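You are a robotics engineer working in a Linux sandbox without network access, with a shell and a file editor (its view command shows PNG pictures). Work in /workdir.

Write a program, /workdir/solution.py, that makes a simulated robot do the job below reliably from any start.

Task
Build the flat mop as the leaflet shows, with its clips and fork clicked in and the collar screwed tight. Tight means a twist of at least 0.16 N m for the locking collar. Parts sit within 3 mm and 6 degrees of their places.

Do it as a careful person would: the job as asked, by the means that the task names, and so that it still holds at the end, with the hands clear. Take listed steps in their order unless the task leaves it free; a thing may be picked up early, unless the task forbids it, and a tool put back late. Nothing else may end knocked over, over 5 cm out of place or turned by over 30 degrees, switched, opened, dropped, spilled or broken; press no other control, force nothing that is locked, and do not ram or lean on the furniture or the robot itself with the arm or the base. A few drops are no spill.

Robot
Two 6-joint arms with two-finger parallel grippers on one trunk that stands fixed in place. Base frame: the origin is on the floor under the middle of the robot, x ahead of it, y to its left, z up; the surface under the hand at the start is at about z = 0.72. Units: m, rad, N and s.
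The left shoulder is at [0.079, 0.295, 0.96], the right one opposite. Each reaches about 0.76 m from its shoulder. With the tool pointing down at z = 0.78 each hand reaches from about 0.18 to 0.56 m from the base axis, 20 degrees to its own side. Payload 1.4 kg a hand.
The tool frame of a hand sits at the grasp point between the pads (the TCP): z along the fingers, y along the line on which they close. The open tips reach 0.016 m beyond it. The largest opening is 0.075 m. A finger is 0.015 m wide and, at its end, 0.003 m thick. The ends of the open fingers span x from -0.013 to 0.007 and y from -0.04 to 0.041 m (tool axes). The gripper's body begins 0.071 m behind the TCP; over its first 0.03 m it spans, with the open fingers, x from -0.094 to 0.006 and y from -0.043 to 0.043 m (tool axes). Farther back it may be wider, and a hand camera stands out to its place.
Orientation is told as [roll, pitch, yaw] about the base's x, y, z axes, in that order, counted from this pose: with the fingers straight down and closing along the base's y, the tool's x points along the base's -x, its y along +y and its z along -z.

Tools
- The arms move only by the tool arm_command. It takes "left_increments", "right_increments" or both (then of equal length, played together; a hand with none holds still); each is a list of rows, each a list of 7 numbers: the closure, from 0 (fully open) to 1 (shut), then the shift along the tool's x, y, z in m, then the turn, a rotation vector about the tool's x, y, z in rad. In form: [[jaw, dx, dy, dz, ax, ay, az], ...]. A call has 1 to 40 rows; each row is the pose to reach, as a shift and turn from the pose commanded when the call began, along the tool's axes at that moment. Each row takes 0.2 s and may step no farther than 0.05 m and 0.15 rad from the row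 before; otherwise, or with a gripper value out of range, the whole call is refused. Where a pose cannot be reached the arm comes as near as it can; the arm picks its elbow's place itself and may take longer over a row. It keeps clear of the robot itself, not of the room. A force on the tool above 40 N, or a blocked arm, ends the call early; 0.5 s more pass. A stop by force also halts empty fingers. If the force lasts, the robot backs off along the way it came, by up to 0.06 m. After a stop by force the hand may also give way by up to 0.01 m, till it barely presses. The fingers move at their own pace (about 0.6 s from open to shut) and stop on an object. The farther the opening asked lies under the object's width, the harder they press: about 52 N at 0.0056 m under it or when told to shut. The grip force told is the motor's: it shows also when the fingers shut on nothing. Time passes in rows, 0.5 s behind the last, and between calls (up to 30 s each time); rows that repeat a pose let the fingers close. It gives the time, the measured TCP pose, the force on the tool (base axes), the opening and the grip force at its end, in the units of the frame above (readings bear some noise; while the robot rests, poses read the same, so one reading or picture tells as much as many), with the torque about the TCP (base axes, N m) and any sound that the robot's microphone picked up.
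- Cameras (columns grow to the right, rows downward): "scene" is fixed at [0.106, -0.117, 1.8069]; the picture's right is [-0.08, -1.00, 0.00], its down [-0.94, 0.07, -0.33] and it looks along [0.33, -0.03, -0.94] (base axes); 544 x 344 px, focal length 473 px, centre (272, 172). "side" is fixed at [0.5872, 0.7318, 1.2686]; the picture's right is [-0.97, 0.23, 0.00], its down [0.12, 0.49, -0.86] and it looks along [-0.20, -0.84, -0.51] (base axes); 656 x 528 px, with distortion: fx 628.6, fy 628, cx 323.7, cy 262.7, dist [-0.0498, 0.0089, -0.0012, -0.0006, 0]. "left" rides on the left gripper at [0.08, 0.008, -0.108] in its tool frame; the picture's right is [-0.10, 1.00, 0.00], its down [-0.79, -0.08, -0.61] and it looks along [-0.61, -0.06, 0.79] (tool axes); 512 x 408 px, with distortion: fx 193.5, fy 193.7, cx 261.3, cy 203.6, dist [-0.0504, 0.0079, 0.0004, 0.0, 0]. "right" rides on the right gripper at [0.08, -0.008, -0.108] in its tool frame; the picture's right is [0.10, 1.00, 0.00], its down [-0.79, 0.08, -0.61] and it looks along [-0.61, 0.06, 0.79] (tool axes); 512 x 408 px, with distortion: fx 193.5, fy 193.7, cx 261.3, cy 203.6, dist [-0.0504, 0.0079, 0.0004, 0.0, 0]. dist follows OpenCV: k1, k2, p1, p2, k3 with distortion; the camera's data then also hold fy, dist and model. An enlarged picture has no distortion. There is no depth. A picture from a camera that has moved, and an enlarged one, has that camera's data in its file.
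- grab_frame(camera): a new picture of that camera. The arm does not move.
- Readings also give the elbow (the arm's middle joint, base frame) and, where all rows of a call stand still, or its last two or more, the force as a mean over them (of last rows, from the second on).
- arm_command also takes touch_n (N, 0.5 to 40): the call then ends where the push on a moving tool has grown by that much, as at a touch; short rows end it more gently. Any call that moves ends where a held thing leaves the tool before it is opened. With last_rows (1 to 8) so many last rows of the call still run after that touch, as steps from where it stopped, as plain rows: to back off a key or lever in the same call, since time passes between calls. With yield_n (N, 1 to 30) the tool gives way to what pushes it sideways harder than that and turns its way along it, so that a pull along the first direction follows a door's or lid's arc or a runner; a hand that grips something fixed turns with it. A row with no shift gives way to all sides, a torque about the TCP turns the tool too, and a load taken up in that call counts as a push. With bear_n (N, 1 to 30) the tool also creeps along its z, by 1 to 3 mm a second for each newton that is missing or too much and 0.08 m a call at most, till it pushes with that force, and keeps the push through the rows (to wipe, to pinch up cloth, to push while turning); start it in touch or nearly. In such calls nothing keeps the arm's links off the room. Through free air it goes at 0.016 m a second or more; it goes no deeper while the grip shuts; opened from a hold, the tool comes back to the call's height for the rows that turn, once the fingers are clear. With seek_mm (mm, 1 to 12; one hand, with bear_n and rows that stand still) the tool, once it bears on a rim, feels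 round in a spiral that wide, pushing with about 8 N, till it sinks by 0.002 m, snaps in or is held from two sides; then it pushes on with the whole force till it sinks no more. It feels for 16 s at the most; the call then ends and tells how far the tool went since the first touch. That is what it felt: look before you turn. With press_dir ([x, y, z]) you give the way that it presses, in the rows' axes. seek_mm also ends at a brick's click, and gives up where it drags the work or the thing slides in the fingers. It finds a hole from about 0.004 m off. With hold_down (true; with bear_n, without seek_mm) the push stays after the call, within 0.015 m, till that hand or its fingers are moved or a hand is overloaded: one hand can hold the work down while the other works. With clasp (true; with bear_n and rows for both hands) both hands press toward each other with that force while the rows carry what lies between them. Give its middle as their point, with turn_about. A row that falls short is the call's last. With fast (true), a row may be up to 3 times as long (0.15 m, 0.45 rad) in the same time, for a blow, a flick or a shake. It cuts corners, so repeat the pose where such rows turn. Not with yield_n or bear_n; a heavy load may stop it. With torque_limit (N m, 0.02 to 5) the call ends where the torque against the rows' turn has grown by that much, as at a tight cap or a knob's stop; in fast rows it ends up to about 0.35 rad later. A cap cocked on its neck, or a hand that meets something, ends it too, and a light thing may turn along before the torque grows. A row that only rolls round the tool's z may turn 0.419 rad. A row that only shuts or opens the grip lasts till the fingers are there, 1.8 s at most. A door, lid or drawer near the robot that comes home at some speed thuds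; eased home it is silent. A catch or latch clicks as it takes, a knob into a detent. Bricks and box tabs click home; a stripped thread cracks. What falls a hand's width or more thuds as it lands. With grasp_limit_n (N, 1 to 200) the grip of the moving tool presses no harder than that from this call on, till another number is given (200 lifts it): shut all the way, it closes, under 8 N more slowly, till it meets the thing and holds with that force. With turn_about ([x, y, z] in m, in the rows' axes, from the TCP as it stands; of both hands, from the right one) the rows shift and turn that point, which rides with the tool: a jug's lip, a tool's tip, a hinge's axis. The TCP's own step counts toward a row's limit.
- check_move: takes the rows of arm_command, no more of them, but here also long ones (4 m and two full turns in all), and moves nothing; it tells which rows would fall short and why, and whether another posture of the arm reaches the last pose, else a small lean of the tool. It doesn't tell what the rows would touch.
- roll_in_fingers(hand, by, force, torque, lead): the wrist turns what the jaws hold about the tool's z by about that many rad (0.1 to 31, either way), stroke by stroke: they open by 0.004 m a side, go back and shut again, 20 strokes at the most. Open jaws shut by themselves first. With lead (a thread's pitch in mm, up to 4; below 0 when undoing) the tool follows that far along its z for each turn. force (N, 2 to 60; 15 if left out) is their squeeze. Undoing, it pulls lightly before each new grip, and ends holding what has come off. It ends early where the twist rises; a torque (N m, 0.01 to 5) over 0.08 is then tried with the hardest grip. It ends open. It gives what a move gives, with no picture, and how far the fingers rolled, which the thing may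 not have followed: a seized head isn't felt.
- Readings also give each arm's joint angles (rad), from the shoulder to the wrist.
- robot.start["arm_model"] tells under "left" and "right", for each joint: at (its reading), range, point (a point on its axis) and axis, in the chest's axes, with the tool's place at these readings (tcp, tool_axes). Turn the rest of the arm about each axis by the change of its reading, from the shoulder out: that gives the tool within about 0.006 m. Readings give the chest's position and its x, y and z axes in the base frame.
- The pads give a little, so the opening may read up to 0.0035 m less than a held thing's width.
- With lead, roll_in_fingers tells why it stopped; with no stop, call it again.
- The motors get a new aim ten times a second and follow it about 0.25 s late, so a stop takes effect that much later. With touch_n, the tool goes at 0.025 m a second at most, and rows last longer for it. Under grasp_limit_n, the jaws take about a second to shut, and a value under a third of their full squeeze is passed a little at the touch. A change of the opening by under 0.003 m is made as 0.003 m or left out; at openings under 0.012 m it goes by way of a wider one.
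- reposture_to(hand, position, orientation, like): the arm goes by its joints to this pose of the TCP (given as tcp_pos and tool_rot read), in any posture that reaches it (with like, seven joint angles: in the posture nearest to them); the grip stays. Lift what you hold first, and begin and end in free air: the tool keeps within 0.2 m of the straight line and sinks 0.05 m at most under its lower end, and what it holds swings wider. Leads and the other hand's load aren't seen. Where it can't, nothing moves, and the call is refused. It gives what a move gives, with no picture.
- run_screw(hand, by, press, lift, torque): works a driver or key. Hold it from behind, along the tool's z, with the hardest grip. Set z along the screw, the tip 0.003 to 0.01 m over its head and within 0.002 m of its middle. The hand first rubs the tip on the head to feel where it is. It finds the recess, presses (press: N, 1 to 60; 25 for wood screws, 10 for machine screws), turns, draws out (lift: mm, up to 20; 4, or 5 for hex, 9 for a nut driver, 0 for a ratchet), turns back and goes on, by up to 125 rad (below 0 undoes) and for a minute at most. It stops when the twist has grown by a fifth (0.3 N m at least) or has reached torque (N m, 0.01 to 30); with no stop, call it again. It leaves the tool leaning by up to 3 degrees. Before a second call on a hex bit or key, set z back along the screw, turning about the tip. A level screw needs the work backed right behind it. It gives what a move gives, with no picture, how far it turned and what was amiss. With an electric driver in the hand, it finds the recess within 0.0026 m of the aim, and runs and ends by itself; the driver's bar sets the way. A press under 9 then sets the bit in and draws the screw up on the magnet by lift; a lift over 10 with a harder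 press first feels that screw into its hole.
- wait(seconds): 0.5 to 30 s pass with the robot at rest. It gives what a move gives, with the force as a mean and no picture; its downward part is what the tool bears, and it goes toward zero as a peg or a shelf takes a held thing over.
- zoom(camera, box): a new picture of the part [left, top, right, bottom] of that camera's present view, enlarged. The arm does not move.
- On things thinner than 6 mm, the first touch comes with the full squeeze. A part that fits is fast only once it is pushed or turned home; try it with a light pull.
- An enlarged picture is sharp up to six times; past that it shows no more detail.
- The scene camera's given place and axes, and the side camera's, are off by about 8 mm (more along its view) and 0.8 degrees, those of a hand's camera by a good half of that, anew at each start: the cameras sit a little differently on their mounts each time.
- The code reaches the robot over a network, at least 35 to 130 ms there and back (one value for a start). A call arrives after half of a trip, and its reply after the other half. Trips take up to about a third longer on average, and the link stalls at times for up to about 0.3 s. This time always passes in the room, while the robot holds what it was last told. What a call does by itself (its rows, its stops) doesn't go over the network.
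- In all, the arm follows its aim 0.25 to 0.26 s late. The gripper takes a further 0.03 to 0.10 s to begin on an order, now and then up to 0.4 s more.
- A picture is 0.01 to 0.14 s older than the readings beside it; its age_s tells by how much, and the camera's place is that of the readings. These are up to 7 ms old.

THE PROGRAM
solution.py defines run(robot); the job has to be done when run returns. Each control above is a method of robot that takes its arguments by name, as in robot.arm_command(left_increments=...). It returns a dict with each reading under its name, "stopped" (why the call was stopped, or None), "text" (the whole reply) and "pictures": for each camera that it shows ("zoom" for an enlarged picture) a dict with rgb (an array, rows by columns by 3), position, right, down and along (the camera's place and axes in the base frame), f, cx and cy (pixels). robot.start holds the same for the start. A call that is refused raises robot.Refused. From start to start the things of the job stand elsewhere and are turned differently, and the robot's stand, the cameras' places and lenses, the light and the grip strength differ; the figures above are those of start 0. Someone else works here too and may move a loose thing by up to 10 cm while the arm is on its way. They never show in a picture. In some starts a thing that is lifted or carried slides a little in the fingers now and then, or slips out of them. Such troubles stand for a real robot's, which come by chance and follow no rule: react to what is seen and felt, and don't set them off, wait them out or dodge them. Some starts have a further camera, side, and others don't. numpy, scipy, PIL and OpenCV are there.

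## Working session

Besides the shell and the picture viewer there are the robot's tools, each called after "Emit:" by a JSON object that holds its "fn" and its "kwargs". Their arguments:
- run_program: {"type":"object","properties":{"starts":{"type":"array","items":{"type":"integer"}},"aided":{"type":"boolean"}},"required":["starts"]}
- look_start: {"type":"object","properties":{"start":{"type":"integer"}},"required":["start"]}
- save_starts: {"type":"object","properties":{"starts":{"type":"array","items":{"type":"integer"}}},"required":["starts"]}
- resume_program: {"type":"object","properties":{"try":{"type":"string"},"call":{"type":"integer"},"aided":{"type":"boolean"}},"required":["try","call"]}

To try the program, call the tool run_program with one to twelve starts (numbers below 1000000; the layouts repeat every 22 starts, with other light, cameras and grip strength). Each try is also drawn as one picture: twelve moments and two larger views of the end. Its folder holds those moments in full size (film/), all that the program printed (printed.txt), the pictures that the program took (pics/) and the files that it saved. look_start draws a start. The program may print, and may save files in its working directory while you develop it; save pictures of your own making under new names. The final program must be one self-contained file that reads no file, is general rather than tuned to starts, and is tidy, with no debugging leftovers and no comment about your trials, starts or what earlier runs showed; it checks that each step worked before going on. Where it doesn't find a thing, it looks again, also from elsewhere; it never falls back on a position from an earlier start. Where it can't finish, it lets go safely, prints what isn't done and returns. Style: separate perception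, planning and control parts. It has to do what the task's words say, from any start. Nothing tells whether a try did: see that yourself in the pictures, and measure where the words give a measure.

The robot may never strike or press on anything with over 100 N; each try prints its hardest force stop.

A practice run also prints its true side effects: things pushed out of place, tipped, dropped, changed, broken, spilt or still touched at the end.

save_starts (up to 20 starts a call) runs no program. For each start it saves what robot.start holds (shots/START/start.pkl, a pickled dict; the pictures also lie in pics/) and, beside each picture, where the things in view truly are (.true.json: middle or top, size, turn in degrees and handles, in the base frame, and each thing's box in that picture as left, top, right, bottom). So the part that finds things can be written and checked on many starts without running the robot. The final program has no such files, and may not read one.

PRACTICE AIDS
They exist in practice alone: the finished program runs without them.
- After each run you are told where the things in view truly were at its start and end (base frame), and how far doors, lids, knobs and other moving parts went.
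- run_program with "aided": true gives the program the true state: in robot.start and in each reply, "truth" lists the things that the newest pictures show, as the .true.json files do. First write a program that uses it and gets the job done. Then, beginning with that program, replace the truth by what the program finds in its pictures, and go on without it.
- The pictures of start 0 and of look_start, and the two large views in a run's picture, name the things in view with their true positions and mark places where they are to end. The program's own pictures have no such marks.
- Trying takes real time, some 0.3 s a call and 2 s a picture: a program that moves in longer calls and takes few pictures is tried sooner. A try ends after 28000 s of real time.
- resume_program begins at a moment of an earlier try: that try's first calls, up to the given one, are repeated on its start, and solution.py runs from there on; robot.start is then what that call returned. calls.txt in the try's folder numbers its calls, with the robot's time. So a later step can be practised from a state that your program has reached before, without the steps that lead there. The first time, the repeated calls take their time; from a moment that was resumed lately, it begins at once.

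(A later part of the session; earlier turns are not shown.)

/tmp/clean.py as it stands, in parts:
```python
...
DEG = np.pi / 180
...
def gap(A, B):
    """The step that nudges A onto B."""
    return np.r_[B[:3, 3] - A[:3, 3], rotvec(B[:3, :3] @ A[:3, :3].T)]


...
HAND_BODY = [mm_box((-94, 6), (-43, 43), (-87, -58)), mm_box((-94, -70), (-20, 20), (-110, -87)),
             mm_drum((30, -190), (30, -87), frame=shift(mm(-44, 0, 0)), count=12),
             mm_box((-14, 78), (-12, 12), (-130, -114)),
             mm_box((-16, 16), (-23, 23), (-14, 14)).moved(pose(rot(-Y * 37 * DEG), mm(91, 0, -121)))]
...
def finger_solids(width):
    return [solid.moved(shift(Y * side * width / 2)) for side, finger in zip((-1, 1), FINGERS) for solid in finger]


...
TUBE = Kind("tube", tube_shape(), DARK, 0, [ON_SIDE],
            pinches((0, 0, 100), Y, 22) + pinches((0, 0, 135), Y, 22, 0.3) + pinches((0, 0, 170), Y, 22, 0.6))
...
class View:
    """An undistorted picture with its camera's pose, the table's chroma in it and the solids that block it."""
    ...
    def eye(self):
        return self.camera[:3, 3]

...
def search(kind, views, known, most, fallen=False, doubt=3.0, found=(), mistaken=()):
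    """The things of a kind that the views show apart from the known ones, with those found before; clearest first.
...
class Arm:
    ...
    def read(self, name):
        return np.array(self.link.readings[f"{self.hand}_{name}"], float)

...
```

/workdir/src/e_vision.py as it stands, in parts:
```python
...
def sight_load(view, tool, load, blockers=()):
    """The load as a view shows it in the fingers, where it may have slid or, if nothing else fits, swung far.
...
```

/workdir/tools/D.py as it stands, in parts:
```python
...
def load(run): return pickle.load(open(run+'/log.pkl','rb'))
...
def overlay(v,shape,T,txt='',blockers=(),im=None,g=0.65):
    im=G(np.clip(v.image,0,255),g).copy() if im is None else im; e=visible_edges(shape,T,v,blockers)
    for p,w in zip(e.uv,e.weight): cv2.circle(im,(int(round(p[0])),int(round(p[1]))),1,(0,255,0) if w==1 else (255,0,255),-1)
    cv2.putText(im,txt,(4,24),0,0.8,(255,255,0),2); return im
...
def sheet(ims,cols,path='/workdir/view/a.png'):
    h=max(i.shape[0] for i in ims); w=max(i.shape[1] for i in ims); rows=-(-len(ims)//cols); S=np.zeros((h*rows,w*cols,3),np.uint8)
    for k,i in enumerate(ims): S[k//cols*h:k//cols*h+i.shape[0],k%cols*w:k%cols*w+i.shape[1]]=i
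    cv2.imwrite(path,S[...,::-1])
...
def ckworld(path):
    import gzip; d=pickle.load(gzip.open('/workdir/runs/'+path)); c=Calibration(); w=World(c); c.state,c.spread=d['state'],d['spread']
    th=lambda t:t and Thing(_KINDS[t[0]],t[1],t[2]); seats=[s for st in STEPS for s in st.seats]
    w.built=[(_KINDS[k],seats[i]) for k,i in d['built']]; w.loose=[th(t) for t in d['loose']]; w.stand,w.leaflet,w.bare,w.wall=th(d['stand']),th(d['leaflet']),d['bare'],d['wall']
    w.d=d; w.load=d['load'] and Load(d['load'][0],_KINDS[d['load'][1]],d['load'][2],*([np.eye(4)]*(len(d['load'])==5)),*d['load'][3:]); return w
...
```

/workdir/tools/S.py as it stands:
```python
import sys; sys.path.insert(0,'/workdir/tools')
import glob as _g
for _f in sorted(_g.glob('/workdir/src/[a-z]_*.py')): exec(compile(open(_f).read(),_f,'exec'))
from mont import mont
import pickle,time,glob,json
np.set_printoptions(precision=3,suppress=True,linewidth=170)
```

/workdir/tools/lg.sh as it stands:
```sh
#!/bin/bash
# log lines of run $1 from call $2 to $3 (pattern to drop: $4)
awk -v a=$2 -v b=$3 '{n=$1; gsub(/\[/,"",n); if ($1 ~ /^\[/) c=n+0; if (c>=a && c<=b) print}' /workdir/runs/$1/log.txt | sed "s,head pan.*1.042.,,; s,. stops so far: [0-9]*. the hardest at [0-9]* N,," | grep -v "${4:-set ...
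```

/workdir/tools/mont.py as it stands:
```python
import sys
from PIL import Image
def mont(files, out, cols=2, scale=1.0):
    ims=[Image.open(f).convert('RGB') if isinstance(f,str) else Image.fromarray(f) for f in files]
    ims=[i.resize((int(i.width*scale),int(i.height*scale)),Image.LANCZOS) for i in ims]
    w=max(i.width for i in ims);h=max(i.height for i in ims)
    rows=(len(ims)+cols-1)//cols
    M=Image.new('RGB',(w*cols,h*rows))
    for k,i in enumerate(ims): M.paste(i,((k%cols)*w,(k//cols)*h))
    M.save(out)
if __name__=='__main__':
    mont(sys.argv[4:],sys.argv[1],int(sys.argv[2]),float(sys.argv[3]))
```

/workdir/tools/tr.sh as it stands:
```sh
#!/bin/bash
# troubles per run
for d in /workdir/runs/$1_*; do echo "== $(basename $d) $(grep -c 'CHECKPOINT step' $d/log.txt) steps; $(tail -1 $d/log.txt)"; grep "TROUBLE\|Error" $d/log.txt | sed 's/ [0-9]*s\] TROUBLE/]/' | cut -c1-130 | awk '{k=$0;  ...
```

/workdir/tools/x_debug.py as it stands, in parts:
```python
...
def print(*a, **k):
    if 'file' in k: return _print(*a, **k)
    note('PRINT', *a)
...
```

View /workdir/view/a.png

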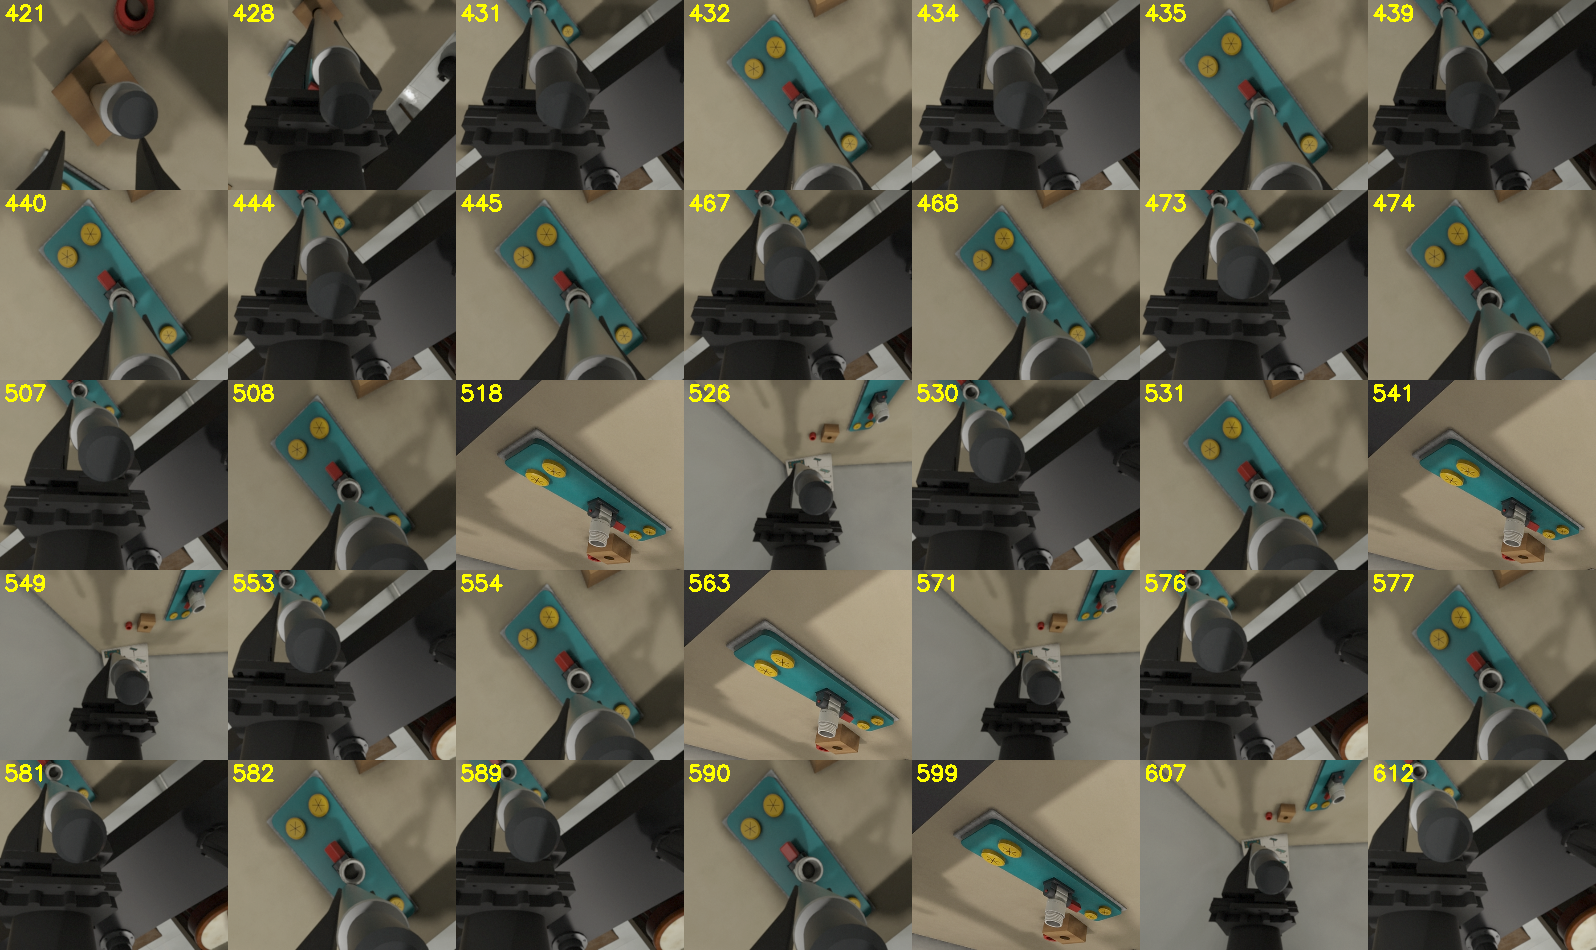

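Emit:
{"fn": "run_program", "kwargs": {"starts": [21,65], "aided": true}}

```text
start 21: the program ran to its end; ended at 659 s after 408 calls; force stops 0; side effects: none; picture: runs/068_start21/film.png
truly, at the start (base frame, m): mop plate middle [0.355, -0.146, 0.729], turned -2.0 degrees; handle socket middle [0.501, -0.444, 0.759], turned 24.0 degrees; pivot pin middle [0.614, -0.129, 0.728], turned -179.0 degrees; handle tube middle [0.467, -0.291, 0.834], turned -107.0 degrees; cloth clip middle [0.472, -0.015, 0.73], turned -23.0 degrees; cloth clip middle [0.544, 0.009, 0.73], turned -151.0 degrees; cloth clip middle [0.506, 0.063, 0.73], turned -21.0 degrees; cloth clip middle [0.591, -0.182, 0.73], turned -13.0 degrees; swivel fork middle [0.459, 0.188, 0.736], turned 116.0 degrees; locking collar middle [0.48, -0.378, 0.733], turned 41.0 degrees; handle stand middle [0.467, -0.291, 0.745], turned -107.0 degrees; brown card box lid flap middle [0.533, 0.275, 0.721], turned to 0.0 degrees (shut 90.0, open 0.0); brown card box right lid wing middle [0.432, 0.371, 0.721], turned to 0.0 degrees (shut 90.0, open 0.0); brown card box lid middle [0.533, 0.374, 0.721], turned to 0.0 degrees (shut 90.0, open 0.0); brown card box right back ear middle [0.422, 0.478, 0.721], turned to 0.0 degrees (shut 90.0, open 0.0); brown card box left lid wing middle [0.634, 0.371, 0.721], turned to 0.0 degrees (shut 90.0, open 0.0)
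truly, at the end (base frame, m): mop plate middle [0.354, -0.146, 0.729], turned -2.0 degrees; handle socket middle [0.354, -0.146, 0.783], turned -2.0 degrees; pivot pin middle [0.365, -0.147, 0.762], turned -2.0 degrees; handle tube middle [0.353, -0.146, 0.888], turned -91.0 degrees; cloth clip middle [0.259, -0.166, 0.739], turned 114.0 degrees; cloth clip middle [0.26, -0.12, 0.739], turned 99.0 degrees; cloth clip middle [0.449, -0.172, 0.739], turned -42.0 degrees; cloth clip middle [0.45, -0.126, 0.739], turned -42.0 degrees; swivel fork middle [0.354, -0.146, 0.751], turned 178.0 degrees; locking collar middle [0.48, -0.378, 0.733], turned 41.0 degrees; brown card box right lid wing middle [0.432, 0.371, 0.721], turned to 0.0 degrees (shut 90.0, open 0.0); handle stand middle [0.466, -0.292, 0.745], turned -107.0 degrees; brown card box right back ear middle [0.422, 0.478, 0.721], turned to 0.0 degrees (shut 90.0, open 0.0); brown card box right side middle [0.422, 0.587, 0.721], turned to 0.0 degrees (shut 90.0, open 0.0); brown card box lid middle [0.533, 0.374, 0.721], turned to 0.0 degrees (shut 90.0, open 0.0); brown card box lid flap middle [0.533, 0.275, 0.721], turned to 0.0 degrees (shut 90.0, open 0.0)
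truly, parts that move: brown card box lid flap turns from 90 (shut) to 0 (open) degrees: 0 at the start, 0 to 0 on the way, 0 at the end; brown card box right lid wing turns from 90 (shut) to 0 (open) degrees: 0 at the start, 0 to 0 on the way, 0 at the end; brown card box lid turns from 90 (shut) to 0 (open) degrees: 0 at the start, 0 to 0 on the way, 0 at the end; brown card box right back ear turns from 90 (shut) to 0 (open) degrees: 0 at the start, 0 to 0 on the way, 0 at the end; brown card box left lid wing turns from 90 (shut) to 0 (open) degrees: 0 at the start, 0 to 0 on the way, 0 at the end; brown card box right side turns from 90 (shut) to 0 (open) degrees: 0 at the start, 0 to 0 on the way, 0 at the end; brown card box back wall turns from 90 (shut) to 0 (open) degrees: -0 at the start, -0 to -0 on the way, -0 at the end

start 65: the program ran to its end; ended at 875 s after 519 calls; force stops 0; side effects: none; picture: runs/068_start65/film.png
truly, at the start (base frame, m): mop plate middle [0.355, -0.146, 0.729], turned -2.0 degrees; handle socket middle [0.501, -0.444, 0.759], turned 24.0 degrees; pivot pin middle [0.614, -0.129, 0.728], turned -179.0 degrees; handle tube middle [0.467, -0.291, 0.834], turned -107.0 degrees; cloth clip middle [0.472, -0.015, 0.73], turned -23.0 degrees; cloth clip middle [0.544, 0.009, 0.73], turned -151.0 degrees; cloth clip middle [0.506, 0.063, 0.73], turned -21.0 degrees; cloth clip middle [0.591, -0.182, 0.73], turned -13.0 degrees; swivel fork middle [0.459, 0.188, 0.736], turned 116.0 degrees; locking collar middle [0.48, -0.378, 0.733], turned 41.0 degrees; handle stand middle [0.467, -0.291, 0.745], turned -107.0 degrees; brown card box right lid wing middle [0.432, 0.371, 0.721], turned to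 0.0 degrees (shut 90.0, open 0.0); brown card box lid flap middle [0.533, 0.275, 0.721], turned to 0.0 degrees (shut 90.0, open 0.0)
truly, at the end (base frame, m): mop plate middle [0.354, -0.147, 0.729], turned -2.0 degrees; handle socket middle [0.354, -0.147, 0.783], turned -2.0 degrees; pivot pin middle [0.365, -0.147, 0.762], turned -2.0 degrees; handle tube middle [0.354, -0.147, 0.888], turned -90.0 degrees; cloth clip middle [0.45, -0.127, 0.739], turned 176.0 degrees; cloth clip middle [0.448, -0.173, 0.739], turned 110.0 degrees; cloth clip middle [0.26, -0.121, 0.739], turned -14.0 degrees; cloth clip middle [0.258, -0.167, 0.739], turned -156.0 degrees; swivel fork middle [0.354, -0.147, 0.751], turned 178.0 degrees; locking collar middle [0.48, -0.378, 0.733], turned 41.0 degrees; brown card box right lid wing middle [0.432, 0.371, 0.721], turned to 0.0 degrees (shut 90.0, open 0.0); handle stand middle [0.466, -0.292, 0.745], turned -107.0 degrees; brown card box right back ear middle [0.422, 0.478, 0.721], turned to 0.0 degrees (shut 90.0, open 0.0); brown card box right side middle [0.422, 0.587, 0.721], turned to 0.0 degrees (shut 90.0, open 0.0); brown card box lid middle [0.533, 0.374, 0.721], turned to 0.0 degrees (shut 90.0, open 0.0); brown card box lid flap middle [0.533, 0.275, 0.721], turned to 0.0 degrees (shut 90.0, open 0.0)
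truly, parts that move: brown card box right lid wing turns from 90 (shut) to 0 (open) degrees: 0 at the start, 0 to 0 on the way, 0 at the end; brown card box lid flap turns from 90 (shut) to 0 (open) degrees: 0 at the start, 0 to 0 on the way, 0 at the end; brown card box right back ear turns from 90 (shut) to 0 (open) degrees: 0 at the start, 0 to 0 on the way, 0 at the end; brown card box right side turns from 90 (shut) to 0 (open) degrees: 0 at the start, 0 to 0 on the way, 0 at the end; brown card box lid turns from 90 (shut) to 0 (open) degrees: 0 at the start, 0 to 0 on the way, 0 at the end; brown card box left lid wing turns from 90 (shut) to 0 (open) degrees: 0 at the start, 0 to 0 on the way, 0 at the end; brown card box back wall turns from 90 (shut) to 0 (open) degrees: -0 at the start, -0 to -0 on the way, -0 at the end
```

```bash
cd /workdir && tools/tr.sh 068; for r in 068_start21 068_start65; do n=$(grep "CHECKPOINT step 7" runs/$r/log.txt | head -1 | sed 's/\[\([0-9]*\).*/\1/'); tools/lg.sh $r $n 9999 "settle\|fused" 170 | head -60; done; sed -n 385,470p runs/067_start21/calls.txt | awk '{printf "%s:%s:%s ", $1,$2,substr($4,1,1)}' | fold -w 200
```

```text
== 068_start21 8 steps; [407 56s] END

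== 068_start65 8 steps; [518 66s] END

[364] SEATED socket [-0.3 -0.46 -0.57 -0.25 0.34 0.58] 0.810 err [0.9 2.3 -0.1] true [0.355, -0.147, 0.783] yaw -1.0 tilt 0
[364] PRINT The pin is on.
[364] CHECKPOINT step 7
[364] plan r-20,r-22 at [0.47 -0.29 0.84] spare 143
[365] cmd right 1 {} F [0.4 -0.3 -1.5] T [-0.06 -0.04 0.] w 41.9 | 
[368] lead [-4.82 2.61 7.37 -2.59 -5.68 -5.28] run [1. -1. -1. 1. 1. 1.] q [0.33 0.49 1.67 0.97 0.38 -1.71] [-1.61 -1.68 -3.35]
[369] thing 0.87 0.83 n68 tube err [4.2 -1. 1.5] true [0.467, -0.291, 0.834] yaw -107.0 tilt 0 yaw -22.7
[371] lead [-4.48 6.35 1.02 0.39 -5.48 -4.24] run [1. -1. -1. 1. 1. 1.] q [0.35 0.45 1.75 0.9 0.42 -1.69] [-0.73 -1.34 -3.1]
[372] pick miss [-0.37 -1. -0.35]
[373] pick miss [0.43 0.15 0.97]
[374] pick miss [-0.75 -0.18 0.35]
[375] cmd right 1 {} F [1.7 1.2 1.9] T [0. 0.08 0.] w 20.8 | 
[377] slid? 0.802 0.820 [-2.19 -0.19 -1.02] -0.907
[377] load 0.88 0.85 n61 [-1.26 -0.15 -0.49 0.39 -0.02 0.2] err [3.6 0.1 0.3] true [0.465, -0.292, 0.887] yaw -107.0 tilt 1
[377] plan r-22 at [0.35 -0.14 0.89] spare 178
[377] CHECKPOINT holding
[379] lead [-3.97 4.67 -2.65 2.44 1.85 -2.77] run [1. -1. -1. 1. 1. 1.] q [0.8 0.24 1.84 1.11 0.41 -1.5] [0.97 -1.16 -0.53]
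[380] slid? 0.817 0.777 [0.77 -0.14 -0.09] 1.139
[380] load 0.90 0.84 n61 [0.39 -0.15 0.06 0.33 1.06 0.13] err [3.9 -0.5 -0.] true [0.352, -0.144, 0.938] yaw -91.0 tilt 1
[381] plate 0.71 0.92 n270 err [3. 1.3 0.7] true [0.354, -0.146, 0.729] yaw -2.0 tilt 0 yaw -1.5
[381] line 0 [-0.7 0.03 6.18] [0.68 0.87 0.]
[385] lead [-2. 2.92 2.14 -2.43 1.81 1.07] run [1. -1. -1. 1. 1. 1.] q [0.79 0.24 1.85 1.09 0.39 -1.51] [0.41 -0.75 -1.22]
[386] slid? 0.810 0.832 [-1.83 -0.08 -0.98] -0.678
[386] load 0.89 0.85 n61 [0.6 -0.17 0.27 0.3 1.31 0.11] err [4.2 -1.1 0.1] true [0.353, -0.144, 0.932] yaw -91.0 tilt 2
[387] plate 0.71 0.92 n276 err [3. 1. 0.4] true [0.354, -0.146, 0.729] yaw -2.0 tilt 0 yaw -1.5
[387] line 1 [-0.05 -0.2 0.62] [0.51 0.1 -0.]
[388] IN tube entered 0.342 of 12.000 [0.6 -3.5 -7.3]
[389] nudged 0.250 [-2. -3.9 -6.]
[391] hop [1.4 0.]
[396] lead [0.57 2.24 0.43 2.12 1.36 -1.85] run [1. -1. -1. 1. 1. 1.] q [0.79 0.24 1.85 1.09 0.39 -1.52] [-0.41 -0.48 -0.48]
[397] IN tube entered 6.486 of 12.000 [1.2 0.8 -0.7]
[398] nudged 13.932 [-0.5 -2.1 -1.]
[399] LACK 0.185 [-1.3 -0.5 -1.5]
[400] LACK -0.536 [1.6 0.5 -4.4] True
[402] cmd right 1 {} F [-1.1 0.4 0.5] T [-0.04 -0.03 -0.02] w 37.7 | 
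[404] plate 0.75 0.94 n159 err [1.3 1.2 0.7] true [0.354, -0.146, 0.729] yaw -2.0 tilt 0 yaw -1.3
[405] SEATED tube [0.73 -0.39 0.25 -0.17 -0.45 -0.] 0.806 err [2.3 1.4 -0.3] true [0.353, -0.146, 0.888] yaw -91.0 tilt 0
[405] PRINT The tube is on.
[407] VERDICT so [0 0 54] y0 t0 | pi [11 -1 33] y0 t8 | tu [-1 0 159] y0 t0 | cl [-94 -23 10] y0 t0 | cl [-95 23 10] y0 t0 | cl [96 -23 10] y0 t0 | cl [95 23 10] y0 t0 | 
[407] END
[450] SEATED socket [-0.11 -0.5 -0.82 -0.38 0.31 -0.18] 0.851 err [2.1 1.3 -0.2] true [0.354, -0.147, 0.783] yaw -1.0 tilt 0
[450] PRINT The pin is on.
[450] CHECKPOINT step 7
[450] plan r-19,r-22 at [0.47 -0.29 0.84] spare 135
[451] cmd right 1 {} F [0.4 0.4 -2.] T [-0.01 -0.03 -0.02] w 41.9 | 
[454] lead [-7.64 8.15 -1.16 -0.48 -5.32 -6.95] run [1. -1. -1. 1. 1. 1.] q [0.31 0.51 1.62 1.02 0.35 -1.71] [0.19 -2.25 -3.28]
[455] thing 0.96 0.93 n67 tube err [3.9 -0.8 2.9] true [0.467, -0.291, 0.834] yaw -107.0 tilt 0 yaw 65.9
[457] lead [-3.97 6.51 3.82 -5.01 -2.47 -4.58] run [1. -1. -1. 1. 1. 1.] q [0.34 0.46 1.72 0.94 0.4 -1.69] [0.14 -1.13 -2.93]
[458] pick miss [0.68 -1.15 -0.57]
[459] pick miss [-0.98 0.52 0.37]
[460] pick miss [-0.58 0.62 -0.46]
[461] cmd right 1 {} F [-1.4 0.1 1.5] T [0.01 0.05 -0.03] w 20.8 | 
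[463] slid? 0.864 0.876 [-2.83 -0.09 1.12] -0.305
[463] load 0.91 0.92 n68 [-2.37 -0. 0.96 0.46 -0.15 0.18] err [3.7 0.8 1.] true [0.465, -0.292, 0.885] yaw -107.0 tilt 1
[463] plan r-22 at [0.35 -0.14 0.89] spare 178
[463] CHECKPOINT holding
[465] lead [2.55 7.64 -7.53 8.57 -0.59 5.69] run [1. -1. -1. 1. 1. 1.] q [0.79 0.24 1.83 1.12 0.4 -1.51] [-0.53 0.73 -0.45]
[466] slid? 0.935 0.870 [-0.55 -0.23 2.04] 1.657
[466] load 0.98 0.93 n69 [-1.58 -0.14 1.12 0.34 0.61 0.14] err [4.2 0.2 1.] true [0.353, -0.147, 0.937] yaw -90.0 tilt 0
[467] plate 0.71 0.92 n303 err [3.2 0.8 1.2] true [0.354, -0.147, 0.729] yaw -2.0 tilt 0 yaw -1.5
[467] line 0 [-1.24 -0.45 5.88] [0.69 0.86 0.]
[471] lead [-3.72 5.9 -2.65 -1.07 1.47 -3.53] run [1. -1. -1. 1. 1. 1.] q [0.78 0.23 1.85 1.09 0.38 -1.52] [1.3 -0.66 -1.48]
[472] slid? 0.943 0.945 [-1.37 -0.19 1.66] 1.071
[472] load 0.98 0.93 n70 [-1.29 -0.19 1.43 0.29 0.96 0.12] err [4.4 -0.2 0.4] true [0.353, -0.147, 0.932] yaw -90.0 tilt 1
[473] plate 0.72 0.92 n299 err [2.8 0.7 0.9] true [0.354, -0.147, 0.729] yaw -2.0 tilt 0 yaw -1.4
[473] line 1 [-0.53 -0.18 0.47] [0.13 0.19 0.]
[474] IN tube entered -0.097 of 12.000 [0.7 -1.4 -7.2]
[475] nudged 0.021 [0.8 -0.2 -4.8]
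[477] hop [1.4 0.]
[478] lead [-4.06 7.17 -3.61 -0.35 1.78 -2.91] run [1. -1. -1. 1. 1. 1.] q [0.78 0.23 1.85 1.09 0.38 -1.53] [1.76 -0.62 -0.71]
[479] IN tube entered 0.084 of 12.000 [-0.1 -1.3 -7.7]
[480] nudged 0.322 [0.2 1. -4.2]
[482] hop [-1.4 0.]
[484] lead [-0.62 7.02 -1.13 -2.14 4.29 -0.94] run [1. -1. -1. 1. 1. 1.] q [0.79 0.23 1.85 1.1 0.38 -1.52] [1.76 -0.47 -1.63]
[485] IN tube entered -0.016 of 12.000 [-0.2 -2. -8.]
[486] nudged 0.390 [-0.7 -0.1 -5.1]
[490] lead [-4.43 3.49 -0.09 -0.7 1.79 -4.32] run [1. -1. -1. 1. 1. 1.] q [0.79 0.23 1.83 1.12 0.38 -1.52] [1.07 -1.26 -0.83]
[491] slid? 0.807 0.896 [-2.73 -0.08 1.03] -0.824
[491] load 0.85 0.92 n65 [-1.45 -0.27 1.29 0.15 0.25 0.06] err [3.5 0.3 0.2] true [0.352, -0.145, 0.938] yaw -90.0 tilt 2
[492] plate 0.72 0.94 n326 err [2.8 1. 0.7] true [0.354, -0.147, 0.729] yaw -2.0 tilt 0 yaw -1.4
[492] line 0 [3.84 -0.3 6.37] [-0.41 -0.4 -0.]
[494] lead [-3.23 5.55 2.65 -3.59 2.14 -3.54] run [1. -1. -1. 1. 1. 1.] q [0.79 0.23 1.86 1.09 0.38 -1.52] [0.5 -0.78 -1.39]
[495] slid? 0.955 0.939 [-1.22 -0.23 1.51] 0.536
[495] load 1.00 0.92 n66 [-1.14 -0.23 1.36 0.12 0.48 0.05] err [3.8 0.3 0.5] true [0.354, -0.148, 0.931] yaw -90.0 tilt 2
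[496] plate 0.69 0.94 n307 err [3.2 0.8 0.3] true [0.354, -0.147, 0.729] yaw -2.0 tilt 0 yaw -1.5
[496] line 1 [-0.64 -0.43 0.04] [0.05 0.11 0.]
[500] lead [-3.64 8.46 -2.73 -0.52 0.9 -0.59] run [1. -1. -1. 1. 1. 1.] q [0.78 0.23 1.86 1.08 0.38 -1.52] [1.46 -0.89 -2.18]
[501] slid? 0.942 0.828 [0.27 -0.03 2.25] 1.642
[501] load 0.98 0.93 n67 [-1.04 -0.34 1.5 0.19 0.61 0.08] err [4. 0.2 0.3] true [0.353, -0.148, 0.932] yaw -90.0 tilt 2
[502] plate 0.70 0.92 n301 err [2.9 0.4 1.] true [0.354, -0.147, 0.729] yaw -2.0 tilt 0 yaw -1.5
[502] line 2 [-0.72 -0.23 0.29] [0.13 0.39 0.]
[503] IN tube entered 0.520 of 12.000 [-0.1 -2.5 -6.7]
[504] nudged 0.724 [0.4 -0.3 -5.2]
[506] hop [2.8 0.]
[508] lead [-3.48 8.18 -2.19 -3.1 3.64 -4.07] run [1. -1. -1. 1. 1. 1.] q [0.78 0.22 1.86 1.08 0.38 -1.53] [1.83 -0.74 -2.08]
[509] IN tube entered 10.789 of 12.000 [1.2 1.6 -0.1]
[510] LACK 0.668 [0.3 -0.1 -2.8]
[511] LACK -0.262 [1. -0.7 -5.] True
[513] cmd right 1 {} F [0.8 0.2 0.4] T [-0.05 0.02 -0.01] w 37.7 | 
[515] plate 0.78 0.90 n157 err [1.7 1. 1.3] true [0.354, -0.147, 0.729] yaw -2.0 tilt 0 yaw -1.1
385:629.3:z 386:631.7:a 387:631.7:z 388:631.9:z 389:634.2:a 390:636.3:a 391:638.5:a 392:638.5:z 393:638.6:z 394:641.0:a 395:643.3:a 396:643.4:z 397:643.5:z 398:645.8:a 399:647.2:a 400:648.7:a 401:650.
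1:a 402:652.2:a 403:654.4:a 404:656.6:a 405:658.7:a 406:660.1:a 407:661.6:a 408:663.0:a 409:665.1:a 410:667.3:a 411:669.5:a 412:671.6:a 413:673.0:a 414:674.5:a 415:675.9:a 416:677.3:a 417:679.5:a 418:
679.5:z 419:679.7:z 420:682.1:a 421:684.3:a 422:686.4:a 423:688.6:a 424:688.6:z 425:688.8:z 426:691.0:a 427:692.4:a 428:694.0:a 429:695.3:a 430:697.5:a 431:699.6:a 432:701.0:a 433:702.4:a 434:703.9:a 
435:706.0:a 436:708.2:a 437:710.4:a 438:711.7:a 439:713.3:a 440:714.6:a 441:716.8:a 442:719.0:a 443:721.1:a 444:723.3:a 445:724.6:a 446:726.3:a 447:727.6:a 448:729.8:a 449:731.9:a 450:734.1:a 451:736.
3:a 452:737.6:a 453:739.2:a 454:740.5:a 455:741.9:a 456:744.1:a 457:744.1:z 458:744.3:z 459:746.7:a 460:749.0:a 461:751.2:a 462:755.6:a 463:758.1:a 464:758.2:z 465:758.2:z 466:761.0:a 467:761.0:z 468:
763.8:a 469:763.8:z 470:763.9:z 
```

```bash
cd /workdir && python - <<'E'
import cv2,glob,numpy as np,os
ims=[]
for n in (428,431,444,467,507,445,468,508):
    f=f'runs/067_start21/pics/{n}_zoom.png'
    im=((cv2.imread(f)/255.)**.6*255).astype(np.uint8); print(im.shape)
    im=cv2.resize(im,(480,480)); cv2.putText(im,os.path.basename(f)[:3],(4,20),0,.7,(0,255,255),2); ims.append(im)
cv2.imwrite('view/a.png',np.vstack([np.hstack(ims[i:i+4]) for i in range(0,len(ims),4)]))
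E
```

```text
(410, 512, 3)
(410, 512, 3)
(410, 512, 3)
(410, 512, 3)
(410, 512, 3)
(410, 512, 3)
(410, 512, 3)
(410, 512, 3)
```

View /workdir/view/a.png

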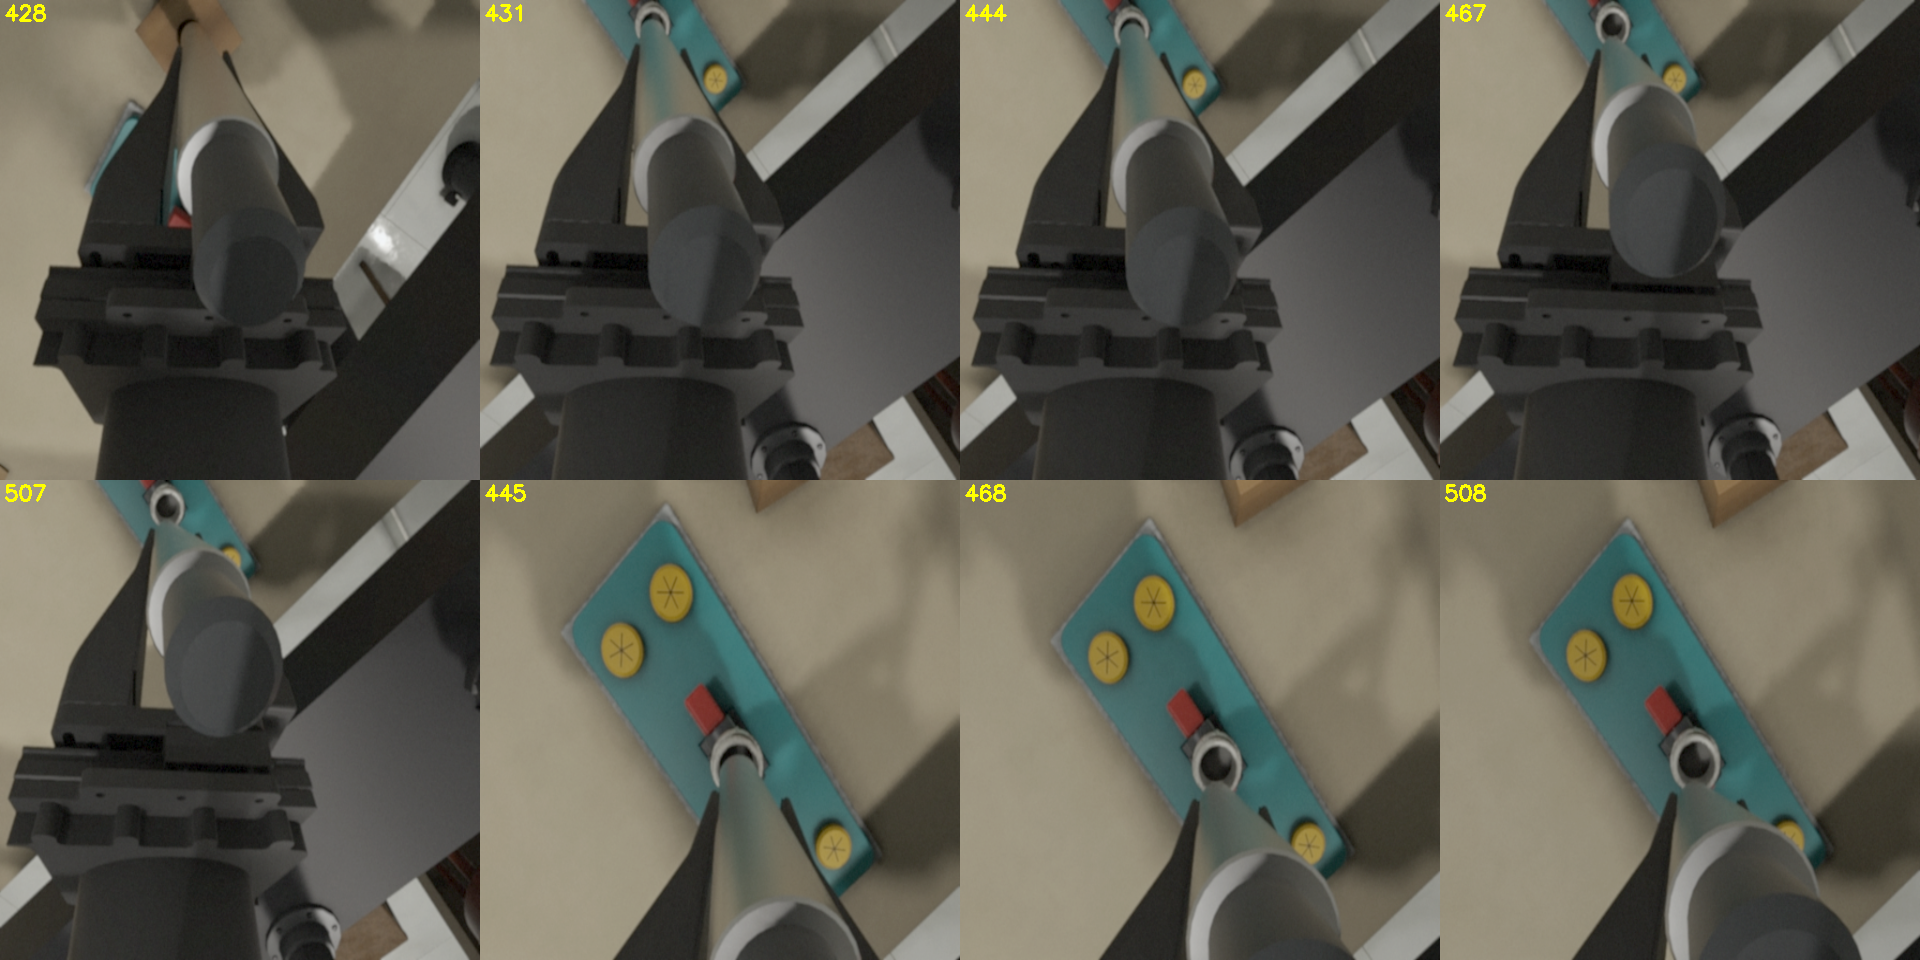

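```bash
cd /workdir && python - <<'E'
import glob,re
for d in sorted(glob.glob('runs/06[0-368]_*')):
    L=open(d+'/log.txt').read().split('\n')
    on=False; out=[]; last=None; plan=None; lead=None; pl=None
    for l in L:
        if 'CHECKPOINT step 7' in l: on=True
        if 'CHECKPOINT step 8' in l: on=False
        if not on: continue
        m=re.search(r'plan (\S+) at',l)
        if m: plan=m.group(1)
        m=re.search(r'load (\S+) (\S+) n(\d+).*err \[(.*?)\].*tilt (\S+)',l)
        if m: last=m
        m=re.search(r'plate \S+ \S+ n\d+ err \[(.*?)\]',l)
        if m: pl=m
        m=re.search(r'IN tube entered (\S+)',l)
        if m:
            import numpy as np
            e=np.array(last.group(4).split(),float)-np.array(pl.group(1).split(),float)
            if not out or out[-1]=='|': out.append(f'{plan} n{last.group(3)} e{e.round(1)} t{last.group(5)}')
            out.append('%.0f'%float(m.group(1)))
        if re.search(r'\] line 0',l) and out: out.append('|')
        m=re.search(r' hop (.*)',l)
        if m: out.append(m.group(1).replace(' ',''))
        if 'TROUBLE' in l: out.append('TROUBLE')
    print(d[5:], ' '.join(out)[:200])
E
sed -n 1,105p src/e_vision.py
```

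```text
060_start45 None n57 e[ 0.9  0.3 -1.9] t2 1 [1.40.] 12
060_start46 None n48 e[ 0.4 -1.9 -1.2] t1 9
060_start47 None n58 e[ 1.1 -0.1 -0.5] t1 12
060_start48 None n45 e[ 0.4  1.8 -0.5] t1 1
060_start49 None n52 e[-0.1  0.   0. ] t0 11
060_start50 None n53 e[0.1 0.3 0.1] t1 11
060_start51 None n47 e[ 0.5  0.9 -0.4] t1 12
060_start52 None n62 e[-0.3 -0.4 -0.3] t0 12
061_start53 None n68 e[0.2 0.8 0. ] t2 0 [1.40.] 12
061_start54 None n60 e[ 0.3  0.9 -0.4] t1 13
061_start55 None n52 e[-0.2  0.2  0.4] t0 11
061_start56 None n75 e[-1.   0.7  2.2] t0 12
061_start57 None n55 e[ 0.1  0.3 -1.1] t1 12
061_start58 None n66 e[-0.1 -0.2  0.6] t0 12
061_start59 None n69 e[ 0.1 -0.1 -1.2] t0 13
061_start60 None n64 e[-1.1  1.9  0. ] t0 11
061_start61 None n154 e[ 0.9 -1.2  1.7] t0 10
061_start62 TROUBLE TROUBLE | None n52 e[-0.1  0.2  1.1] t1 11
061_start63 None n56 e[ 0.3 -0.4 -0.3] t1 12
062_start66 None n59 e[ 0.1  1.2 -0.5] t1 10
062_start67 None n63 e[ 1.3 -0.4 -1. ] t1 1 [1.40.] 1 [-1.40.] 1 | None n58 e[ 2.  -0.8 -0.9] t2 1 [2.80.] 12
062_start68 None n51 e[ 1.5 -1.2 -0.7] t1 1
062_start69 None n63 e[-0.5  0.4  0.2] t1 12
062_start70 None n62 e[0.1 1.5 0.3] t0 11
062_start71 None n57 e[-1.1  0.5 -0.7] t0 10
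062_start72 None n70 e[ 2.  -0.6 -0.9] t1 -0 [1.40.] 10
062_start73 None n47 e[-0.7  1.  -0.6] t0 12
062_start74 None n58 e[-0.4 -1.1 -0.3] t0 13
062_start75 None n64 e[-0.1 -0.6 -1.4] t1 12
063_start76 r-22 n50 e[-0.6  1.1 -0.6] t0 12
063_start77 r-22 n59 e[0.3 0.9 0.8] t1 13
063_start78 r-33 n71 e[ 1.3 -2.2 -0.1] t1 -0 [1.40.] -0 [-1.40.] 13
063_start79 r-22 n71 e[ 1.9 -1.2 -0.7] t1 11
063_start80 r-22 n63 e[-0.5  0.6 -0.4] t0 11
063_start81 r-22 n58 e[0.4 0.5 0. ] t1 12
063_start82 r-22 n68 e[ 1.4  0.5 -0.3] t1 11
063_start83 r-48 n129 e[-0.3  2.1 -0.2] t0 11
063_start84 r-22 n62 e[-0.2  1.4 -0.6] t1 12
063_start85 r-22 n53 e[ 0.4 -0.6  0.2] t0 13
066_start92 r-22 n63 e[-0.4  2.9 -1.4] t0 12
066_start95 r-26 n56 e[0.1 0.  1. ] t0 13
068_start21 r-22 n61 e[ 1.2 -2.1 -0.3] t2 0 [1.40.] 6
068_start65 r-22 n70 e[ 1.6 -0.9 -0.5] t1 -0 [1.40.] 0 [-1.40.] -0 | r-22 n67 e[ 1.1 -0.2 -0.7] t2 1 [2.80.] 11
# =============================================================================
# Perception: the cameras and what is known of the table
# =============================================================================

def camera_pose(picture):
    axes = np.c_[picture["right"], picture["down"], picture["along"]]
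    return pose(Rotation.from_matrix(axes).as_matrix(), picture["position"])


def around(points, radius):
    """Six points at that distance from each of these."""
    return (np.reshape(points, (-1, 1, 3)) + radius * np.vstack([np.eye(3), -np.eye(3)])).reshape(-1, 3)


def table_patch(xs, ys):
    return np.array(list(itertools.product(xs, ys, (TABLE_Z, TABLE_Z + 0.05))))


class Cameras:
    """Takes enlarged pictures of chosen places and gives each one its camera's true pose."""

    def __init__(self, link, arms):
        self.link, self.arms = link, arms
        self.lenses = {name: link.readings["pictures"][name] for name in ("scene", *HANDS)}
        self.mounts = {name: camera_pose(lens) for name, lens in self.lenses.items()}
        for hand, arm in arms.items():
            self.mounts[hand] = inv(arm.reading) @ self.mounts[hand]
        self.chromas = {name: (0.0, 0.0) for name in self.lenses}

    def pose(self, name):
        return self.arms[name].tool @ self.mounts[name] if name in HANDS else self.mounts[name]

    def frame(self, name, points):
        """The part of the camera's plain picture that holds these points."""
        lens = self.lenses[name]
        size = np.array(lens["rgb"].shape[1::-1])
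        if points is None:
            return [0, 0, *map(int, size)]
        local = apply(inv(self.pose(name)), points)
        rays = np.clip(local[:, :2] / np.maximum(local[:, 2:], 0.01), -1.6, 1.6)
        k1, k2 = lens.get("dist", (0, 0))[:2]
        squares = (rays**2).sum(axis=1, keepdims=True)
        uv = np.clip((lens["cx"], lens["cy"]) + lens["f"] * rays * (1 + k1 * squares + k2 * squares**2), 0, size)
        half = size / 2 * np.clip((np.ptp(uv, axis=0) / size).max(), 1 / 6, 1)
        middle = np.clip((uv.min(axis=0) + uv.max(axis=0)) / 2, half, size - half)
        return [int(v) for v in np.r_[middle - half, middle + half]]

    def look(self, name, points=None):
        reply = self.link.call("zoom", camera=name, box=self.frame(name, points))
        picture, blockers = reply["pictures"]["zoom"], []
        for hand, arm in self.arms.items():
            if hand == name or name not in HANDS:
                solids = finger_solids(arm.width) + (HAND_BODY[:1] if hand == name else HAND_BODY)
                blockers += [solid.moved(arm.tool) for solid in solids]
        return View(picture["rgb"], self.pose(name), picture["f"], (picture["cx"] - 0.5, picture["cy"] - 0.5),
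                    self.chromas[name], blockers)

    def balance(self, name):
        """Learns the table's colour in this camera's pictures; gives its whole view."""
        view = self.look(name)
        uv = view.project(disc(0.2, 0.01) + (0.45, -0.1, TABLE_Z))
        self.chromas[name] = view.table_chroma = np.median(chroma(sample(view.image, uv[view.shows(uv)])), axis=1)
        return view

    def fit_mount(self, hand):
        """Corrects a hand camera's place by the open fingers that it shows; tells whether they were clear."""
        arm = self.arms[hand]
        view = self.look(hand, apply(arm.tool, mm((20, 57, 10), (-20, -57, 10))))
        view.camera, view.blockers = self.mounts[hand], []
        fit = fit_fingertips(view, arm.width)
        if fit.support > 0.8:
            self.mounts[hand] = inv(fit.pose) @ self.mounts[hand]
        return fit.support > 0.8

    def align(self, name, seen, true):
        """Corrects the scene camera's place by a thing on the table whose true pose has become known."""
        if name not in HANDS:
            correction = nudge(shift(seen[:3, 3]), gap(seen, true) * (1, 1, 1, 0, 0, 1)) @ shift(-seen[:3, 3])
            self.mounts[name] = correction @ self.mounts[name]

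    def tiles(self, name):
        """Views that together cover the table."""
        return [self.look(name, table_patch(xs, (y - 0.23, y + 0.23)))
                for y in (-0.45, -0.08, 0.29) for xs in ((0.2, 0.52), (0.46, 0.8))]


class World:
    """Where the plate, the parts and the things around them are."""

    def __init__(self, calibration):
        self.calibration = calibration
        self.built, self.loose = [], []
        self.stand = self.leaflet = self.bare = None
        self.wall = -0.55

    @property
    def plate(self):
        return self.calibration.plate()

    def built_things(self):
        return [Thing(PLATE, self.plate)] + [Thing(kind, self.plate @ seat) for kind, seat in self.built]

    def fixtures(self):
        return self.built_things() + [thing for thing in (self.stand, self.leaflet) if thing]
```

```bash
cd /workdir && cat > /tmp/t3.py <<'E'
from D import *
import S
S.note=lambda *a: print('     ',*a)
w=ckworld('068_start21/ck_377.pkl'); d=w.d; load=w.load
print(gap(load.gripped,load.pose))
def mk(n):
    f=f'/workdir/runs/067_start21/pics/{n}_zoom'; j=json.load(open(f+'.json')); rgb=cv2.imread(f+'.png')[...,::-1].copy()
    v=View(rgb,d['mounts']['right'],j['f'],(j['cx']-.5,j['cy']-.5),d['chromas']['right'],finger_solids(0.0208)+HAND_BODY[:1]); v.rgb=rgb; return v,j
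ims=[]; first=load
for n in (428,431,434,439,444,467,473,507,530,553,576,581,589,612,634,657,660,667,673):
    v,j=mk(n)
    try: load=sight_load(v,np.eye(4),load)
    except Trouble as t: print(t)
    g=gap(first.pose,load.pose)
    print(n,'foot',(g[:3]*1000).round(1),'turn',(g[3:]/DEG).round(1),'cam',np.round(j['position'],3), np.round(j['along'],2))
    im=overlay(v,TUBE.shape,load.pose,str(n)); ims.append(im[:,60:400])
sheet(ims[3:13],5)
E
tools/py /tmp/t3.py
```

```text
[-0.001 -0.001 -0.001  0.007 -0.     0.003]
         slid? 0.6934040465874226 0.8804023999313361 [-3.854 -0.21   4.062] -0.09795874684534703
428 foot [-2.7 -0.8  4.5] turn [ 0.4 -0.1  0.2] cam [ 0.488 -0.315  1.02 ] [-0.19  0.18 -0.96]
         slid? 0.7813132978896338 0.8315019586510234 [ 0.585  0.021 -0.293] 0.22051043784630622
431 foot [-2.  -0.5  4.7] turn [0.2 0.1 0.1] cam [ 0.381 -0.163  1.072] [-0.22  0.14 -0.97]
         slid? 0.8148207717195967 0.8409843631846204 [0.697 0.072 0.838] 0.6965116194532825
434 foot [-1.7 -0.6  5.4] turn [0.2 0.3 0.1] cam [ 0.383 -0.164  1.067] [-0.22  0.13 -0.97]
         slid? 0.8155791221299832 0.8615741183282519 [ 1.591 -0.097  0.311] 1.194697549445443
439 foot [-2.2 -0.6  5. ] turn [0.2 0.1 0.1] cam [ 0.384 -0.164  1.066] [-0.23  0.13 -0.97]
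         slid? 0.8673302023214164 0.8149329758901321 [ 0.469 -0.071 -0.153] 0.10652989570906277
444 foot [-2.2 -0.3  4.6] turn [0.1 0.  0.1] cam [ 0.384 -0.165  1.066] [-0.23  0.14 -0.96]
         slid? 0.45017594506730696 0.6965228047538288 [ 5.506 -0.279  4.498] 1.1502283196605072
467 foot [ 4.7 -0.4  9.8] turn [0.  1.1 0.1] cam [ 0.381 -0.164  1.072] [-0.23  0.15 -0.96]
         slid? 0.6138242934483596 0.6853381652351236 [  3.075   0.204 -12.355] -1.1950988975984862
473 foot [ 6.4 -1.5 10.4] turn [0.4 1.6 0.2] cam [ 0.38  -0.163  1.066] [-0.21  0.13 -0.97]
         slid? 0.6903126909906977 0.6272050007317951 [ 3.326  0.235 -6.393] -0.8006086688479902
507 foot [ 3.5 -0.1  9.9] turn [-0.1  0.1  0.1] cam [ 0.38  -0.161  1.071] [-0.22  0.13 -0.97]
         slid? 0.5652805901354725 0.5817908378588053 [  6.788   0.268 -12.602] 0.0186703311017264
530 foot [ 5.2 -0.3 10.6] turn [-0.   0.6  0.1] cam [ 0.379 -0.159  1.066] [-0.22  0.14 -0.96]
         slid? 0.5437512378712398 0.5980339748173952 [  8.114   0.375 -11.63 ] 1.308062706321369
553 foot [ 4.  -1.4 10.2] turn [0.4 0.2 0.2] cam [ 0.38  -0.158  1.063] [-0.24  0.14 -0.96]
         slid? 0.5705542434378754 0.614433129582688 [  7.628   0.127 -11.911] 0.6518105569036537
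576 foot [ 7.2 -0.6 11.1] turn [0.1 1.2 0.2] cam [ 0.38  -0.159  1.065] [-0.23  0.14 -0.96]
         slid? 0.5020697530546703 0.48277885789206104 [  7.729  -0.209 -12.13 ] 0.6509575208564413
581 foot [ 4.8 -1.3 10.4] turn [0.3 0.4 0.2] cam [ 0.383 -0.162  1.056] [-0.24  0.15 -0.96]
         slid? 0.525002239896028 0.562783894145546 [  7.579  -0.005 -12.428] 0.32254137743678396
589 foot [ 6.3 -0.8 10.7] turn [0.2 0.8 0.2] cam [ 0.381 -0.173  1.057] [-0.23  0.16 -0.96]
         slid? 0.5486984525894899 0.573545246547022 [  8.197   0.021 -12.159] 0.7095998985977002
612 foot [ 7.7 -0.8 11.3] turn [0.2 1.3 0.2] cam [ 0.378 -0.163  1.064] [-0.23  0.15 -0.96]
         slid? 0.5453171627847905 0.5686020946166976 [  8.134  -0.062 -12.134] 0.7220891724294853
634 foot [ 7.8 -0.9 11.6] turn [0.2 1.3 0.2] cam [ 0.379 -0.162  1.064] [-0.23  0.14 -0.96]
         slid? 0.5482654270161907 0.5641327993710722 [  8.124   0.105 -12.182] 0.6811810709999939
657 foot [ 7.6 -0.7 11.2] turn [0.1 1.2 0.2] cam [ 0.379 -0.162  1.064] [-0.23  0.15 -0.96]
         slid? 0.5645300594689833 0.5642375463867936 [  8.431  -0.069 -11.988] 0.9416881871396834
660 foot [ 8.4 -1.2 11.4] turn [0.3 1.4 0.2] cam [ 0.38  -0.163  1.055] [-0.23  0.14 -0.96]
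         slid? 0.47235265684938466 0.4704890940080749 [ 1.787 -0.424  0.937] -0.9367428941144943
667 foot [ 5.3 -1.1 10.4] turn [0.2 0.3 0.2] cam [ 0.386 -0.17   1.052] [-0.25  0.16 -0.96]
         slid? 0.4144821479691949 0.4089098118863195 [ 3.534 -0.326 -0.078] -0.24679526580043293
         slid? 0.4144821479691949 0.26892242823475965 [-14.408  -0.7     4.251] 41.40704974472603
         slid? 0.4144821479691949 0.22063768444433693 [ 3.38  -0.653 -7.513] 84.00247944183039
673 foot [ 5.5 -1.3 10.5] turn [0.3 0.4 0.2] cam [ 0.38  -0.163  1.056] [-0.22  0.14 -0.96]
```

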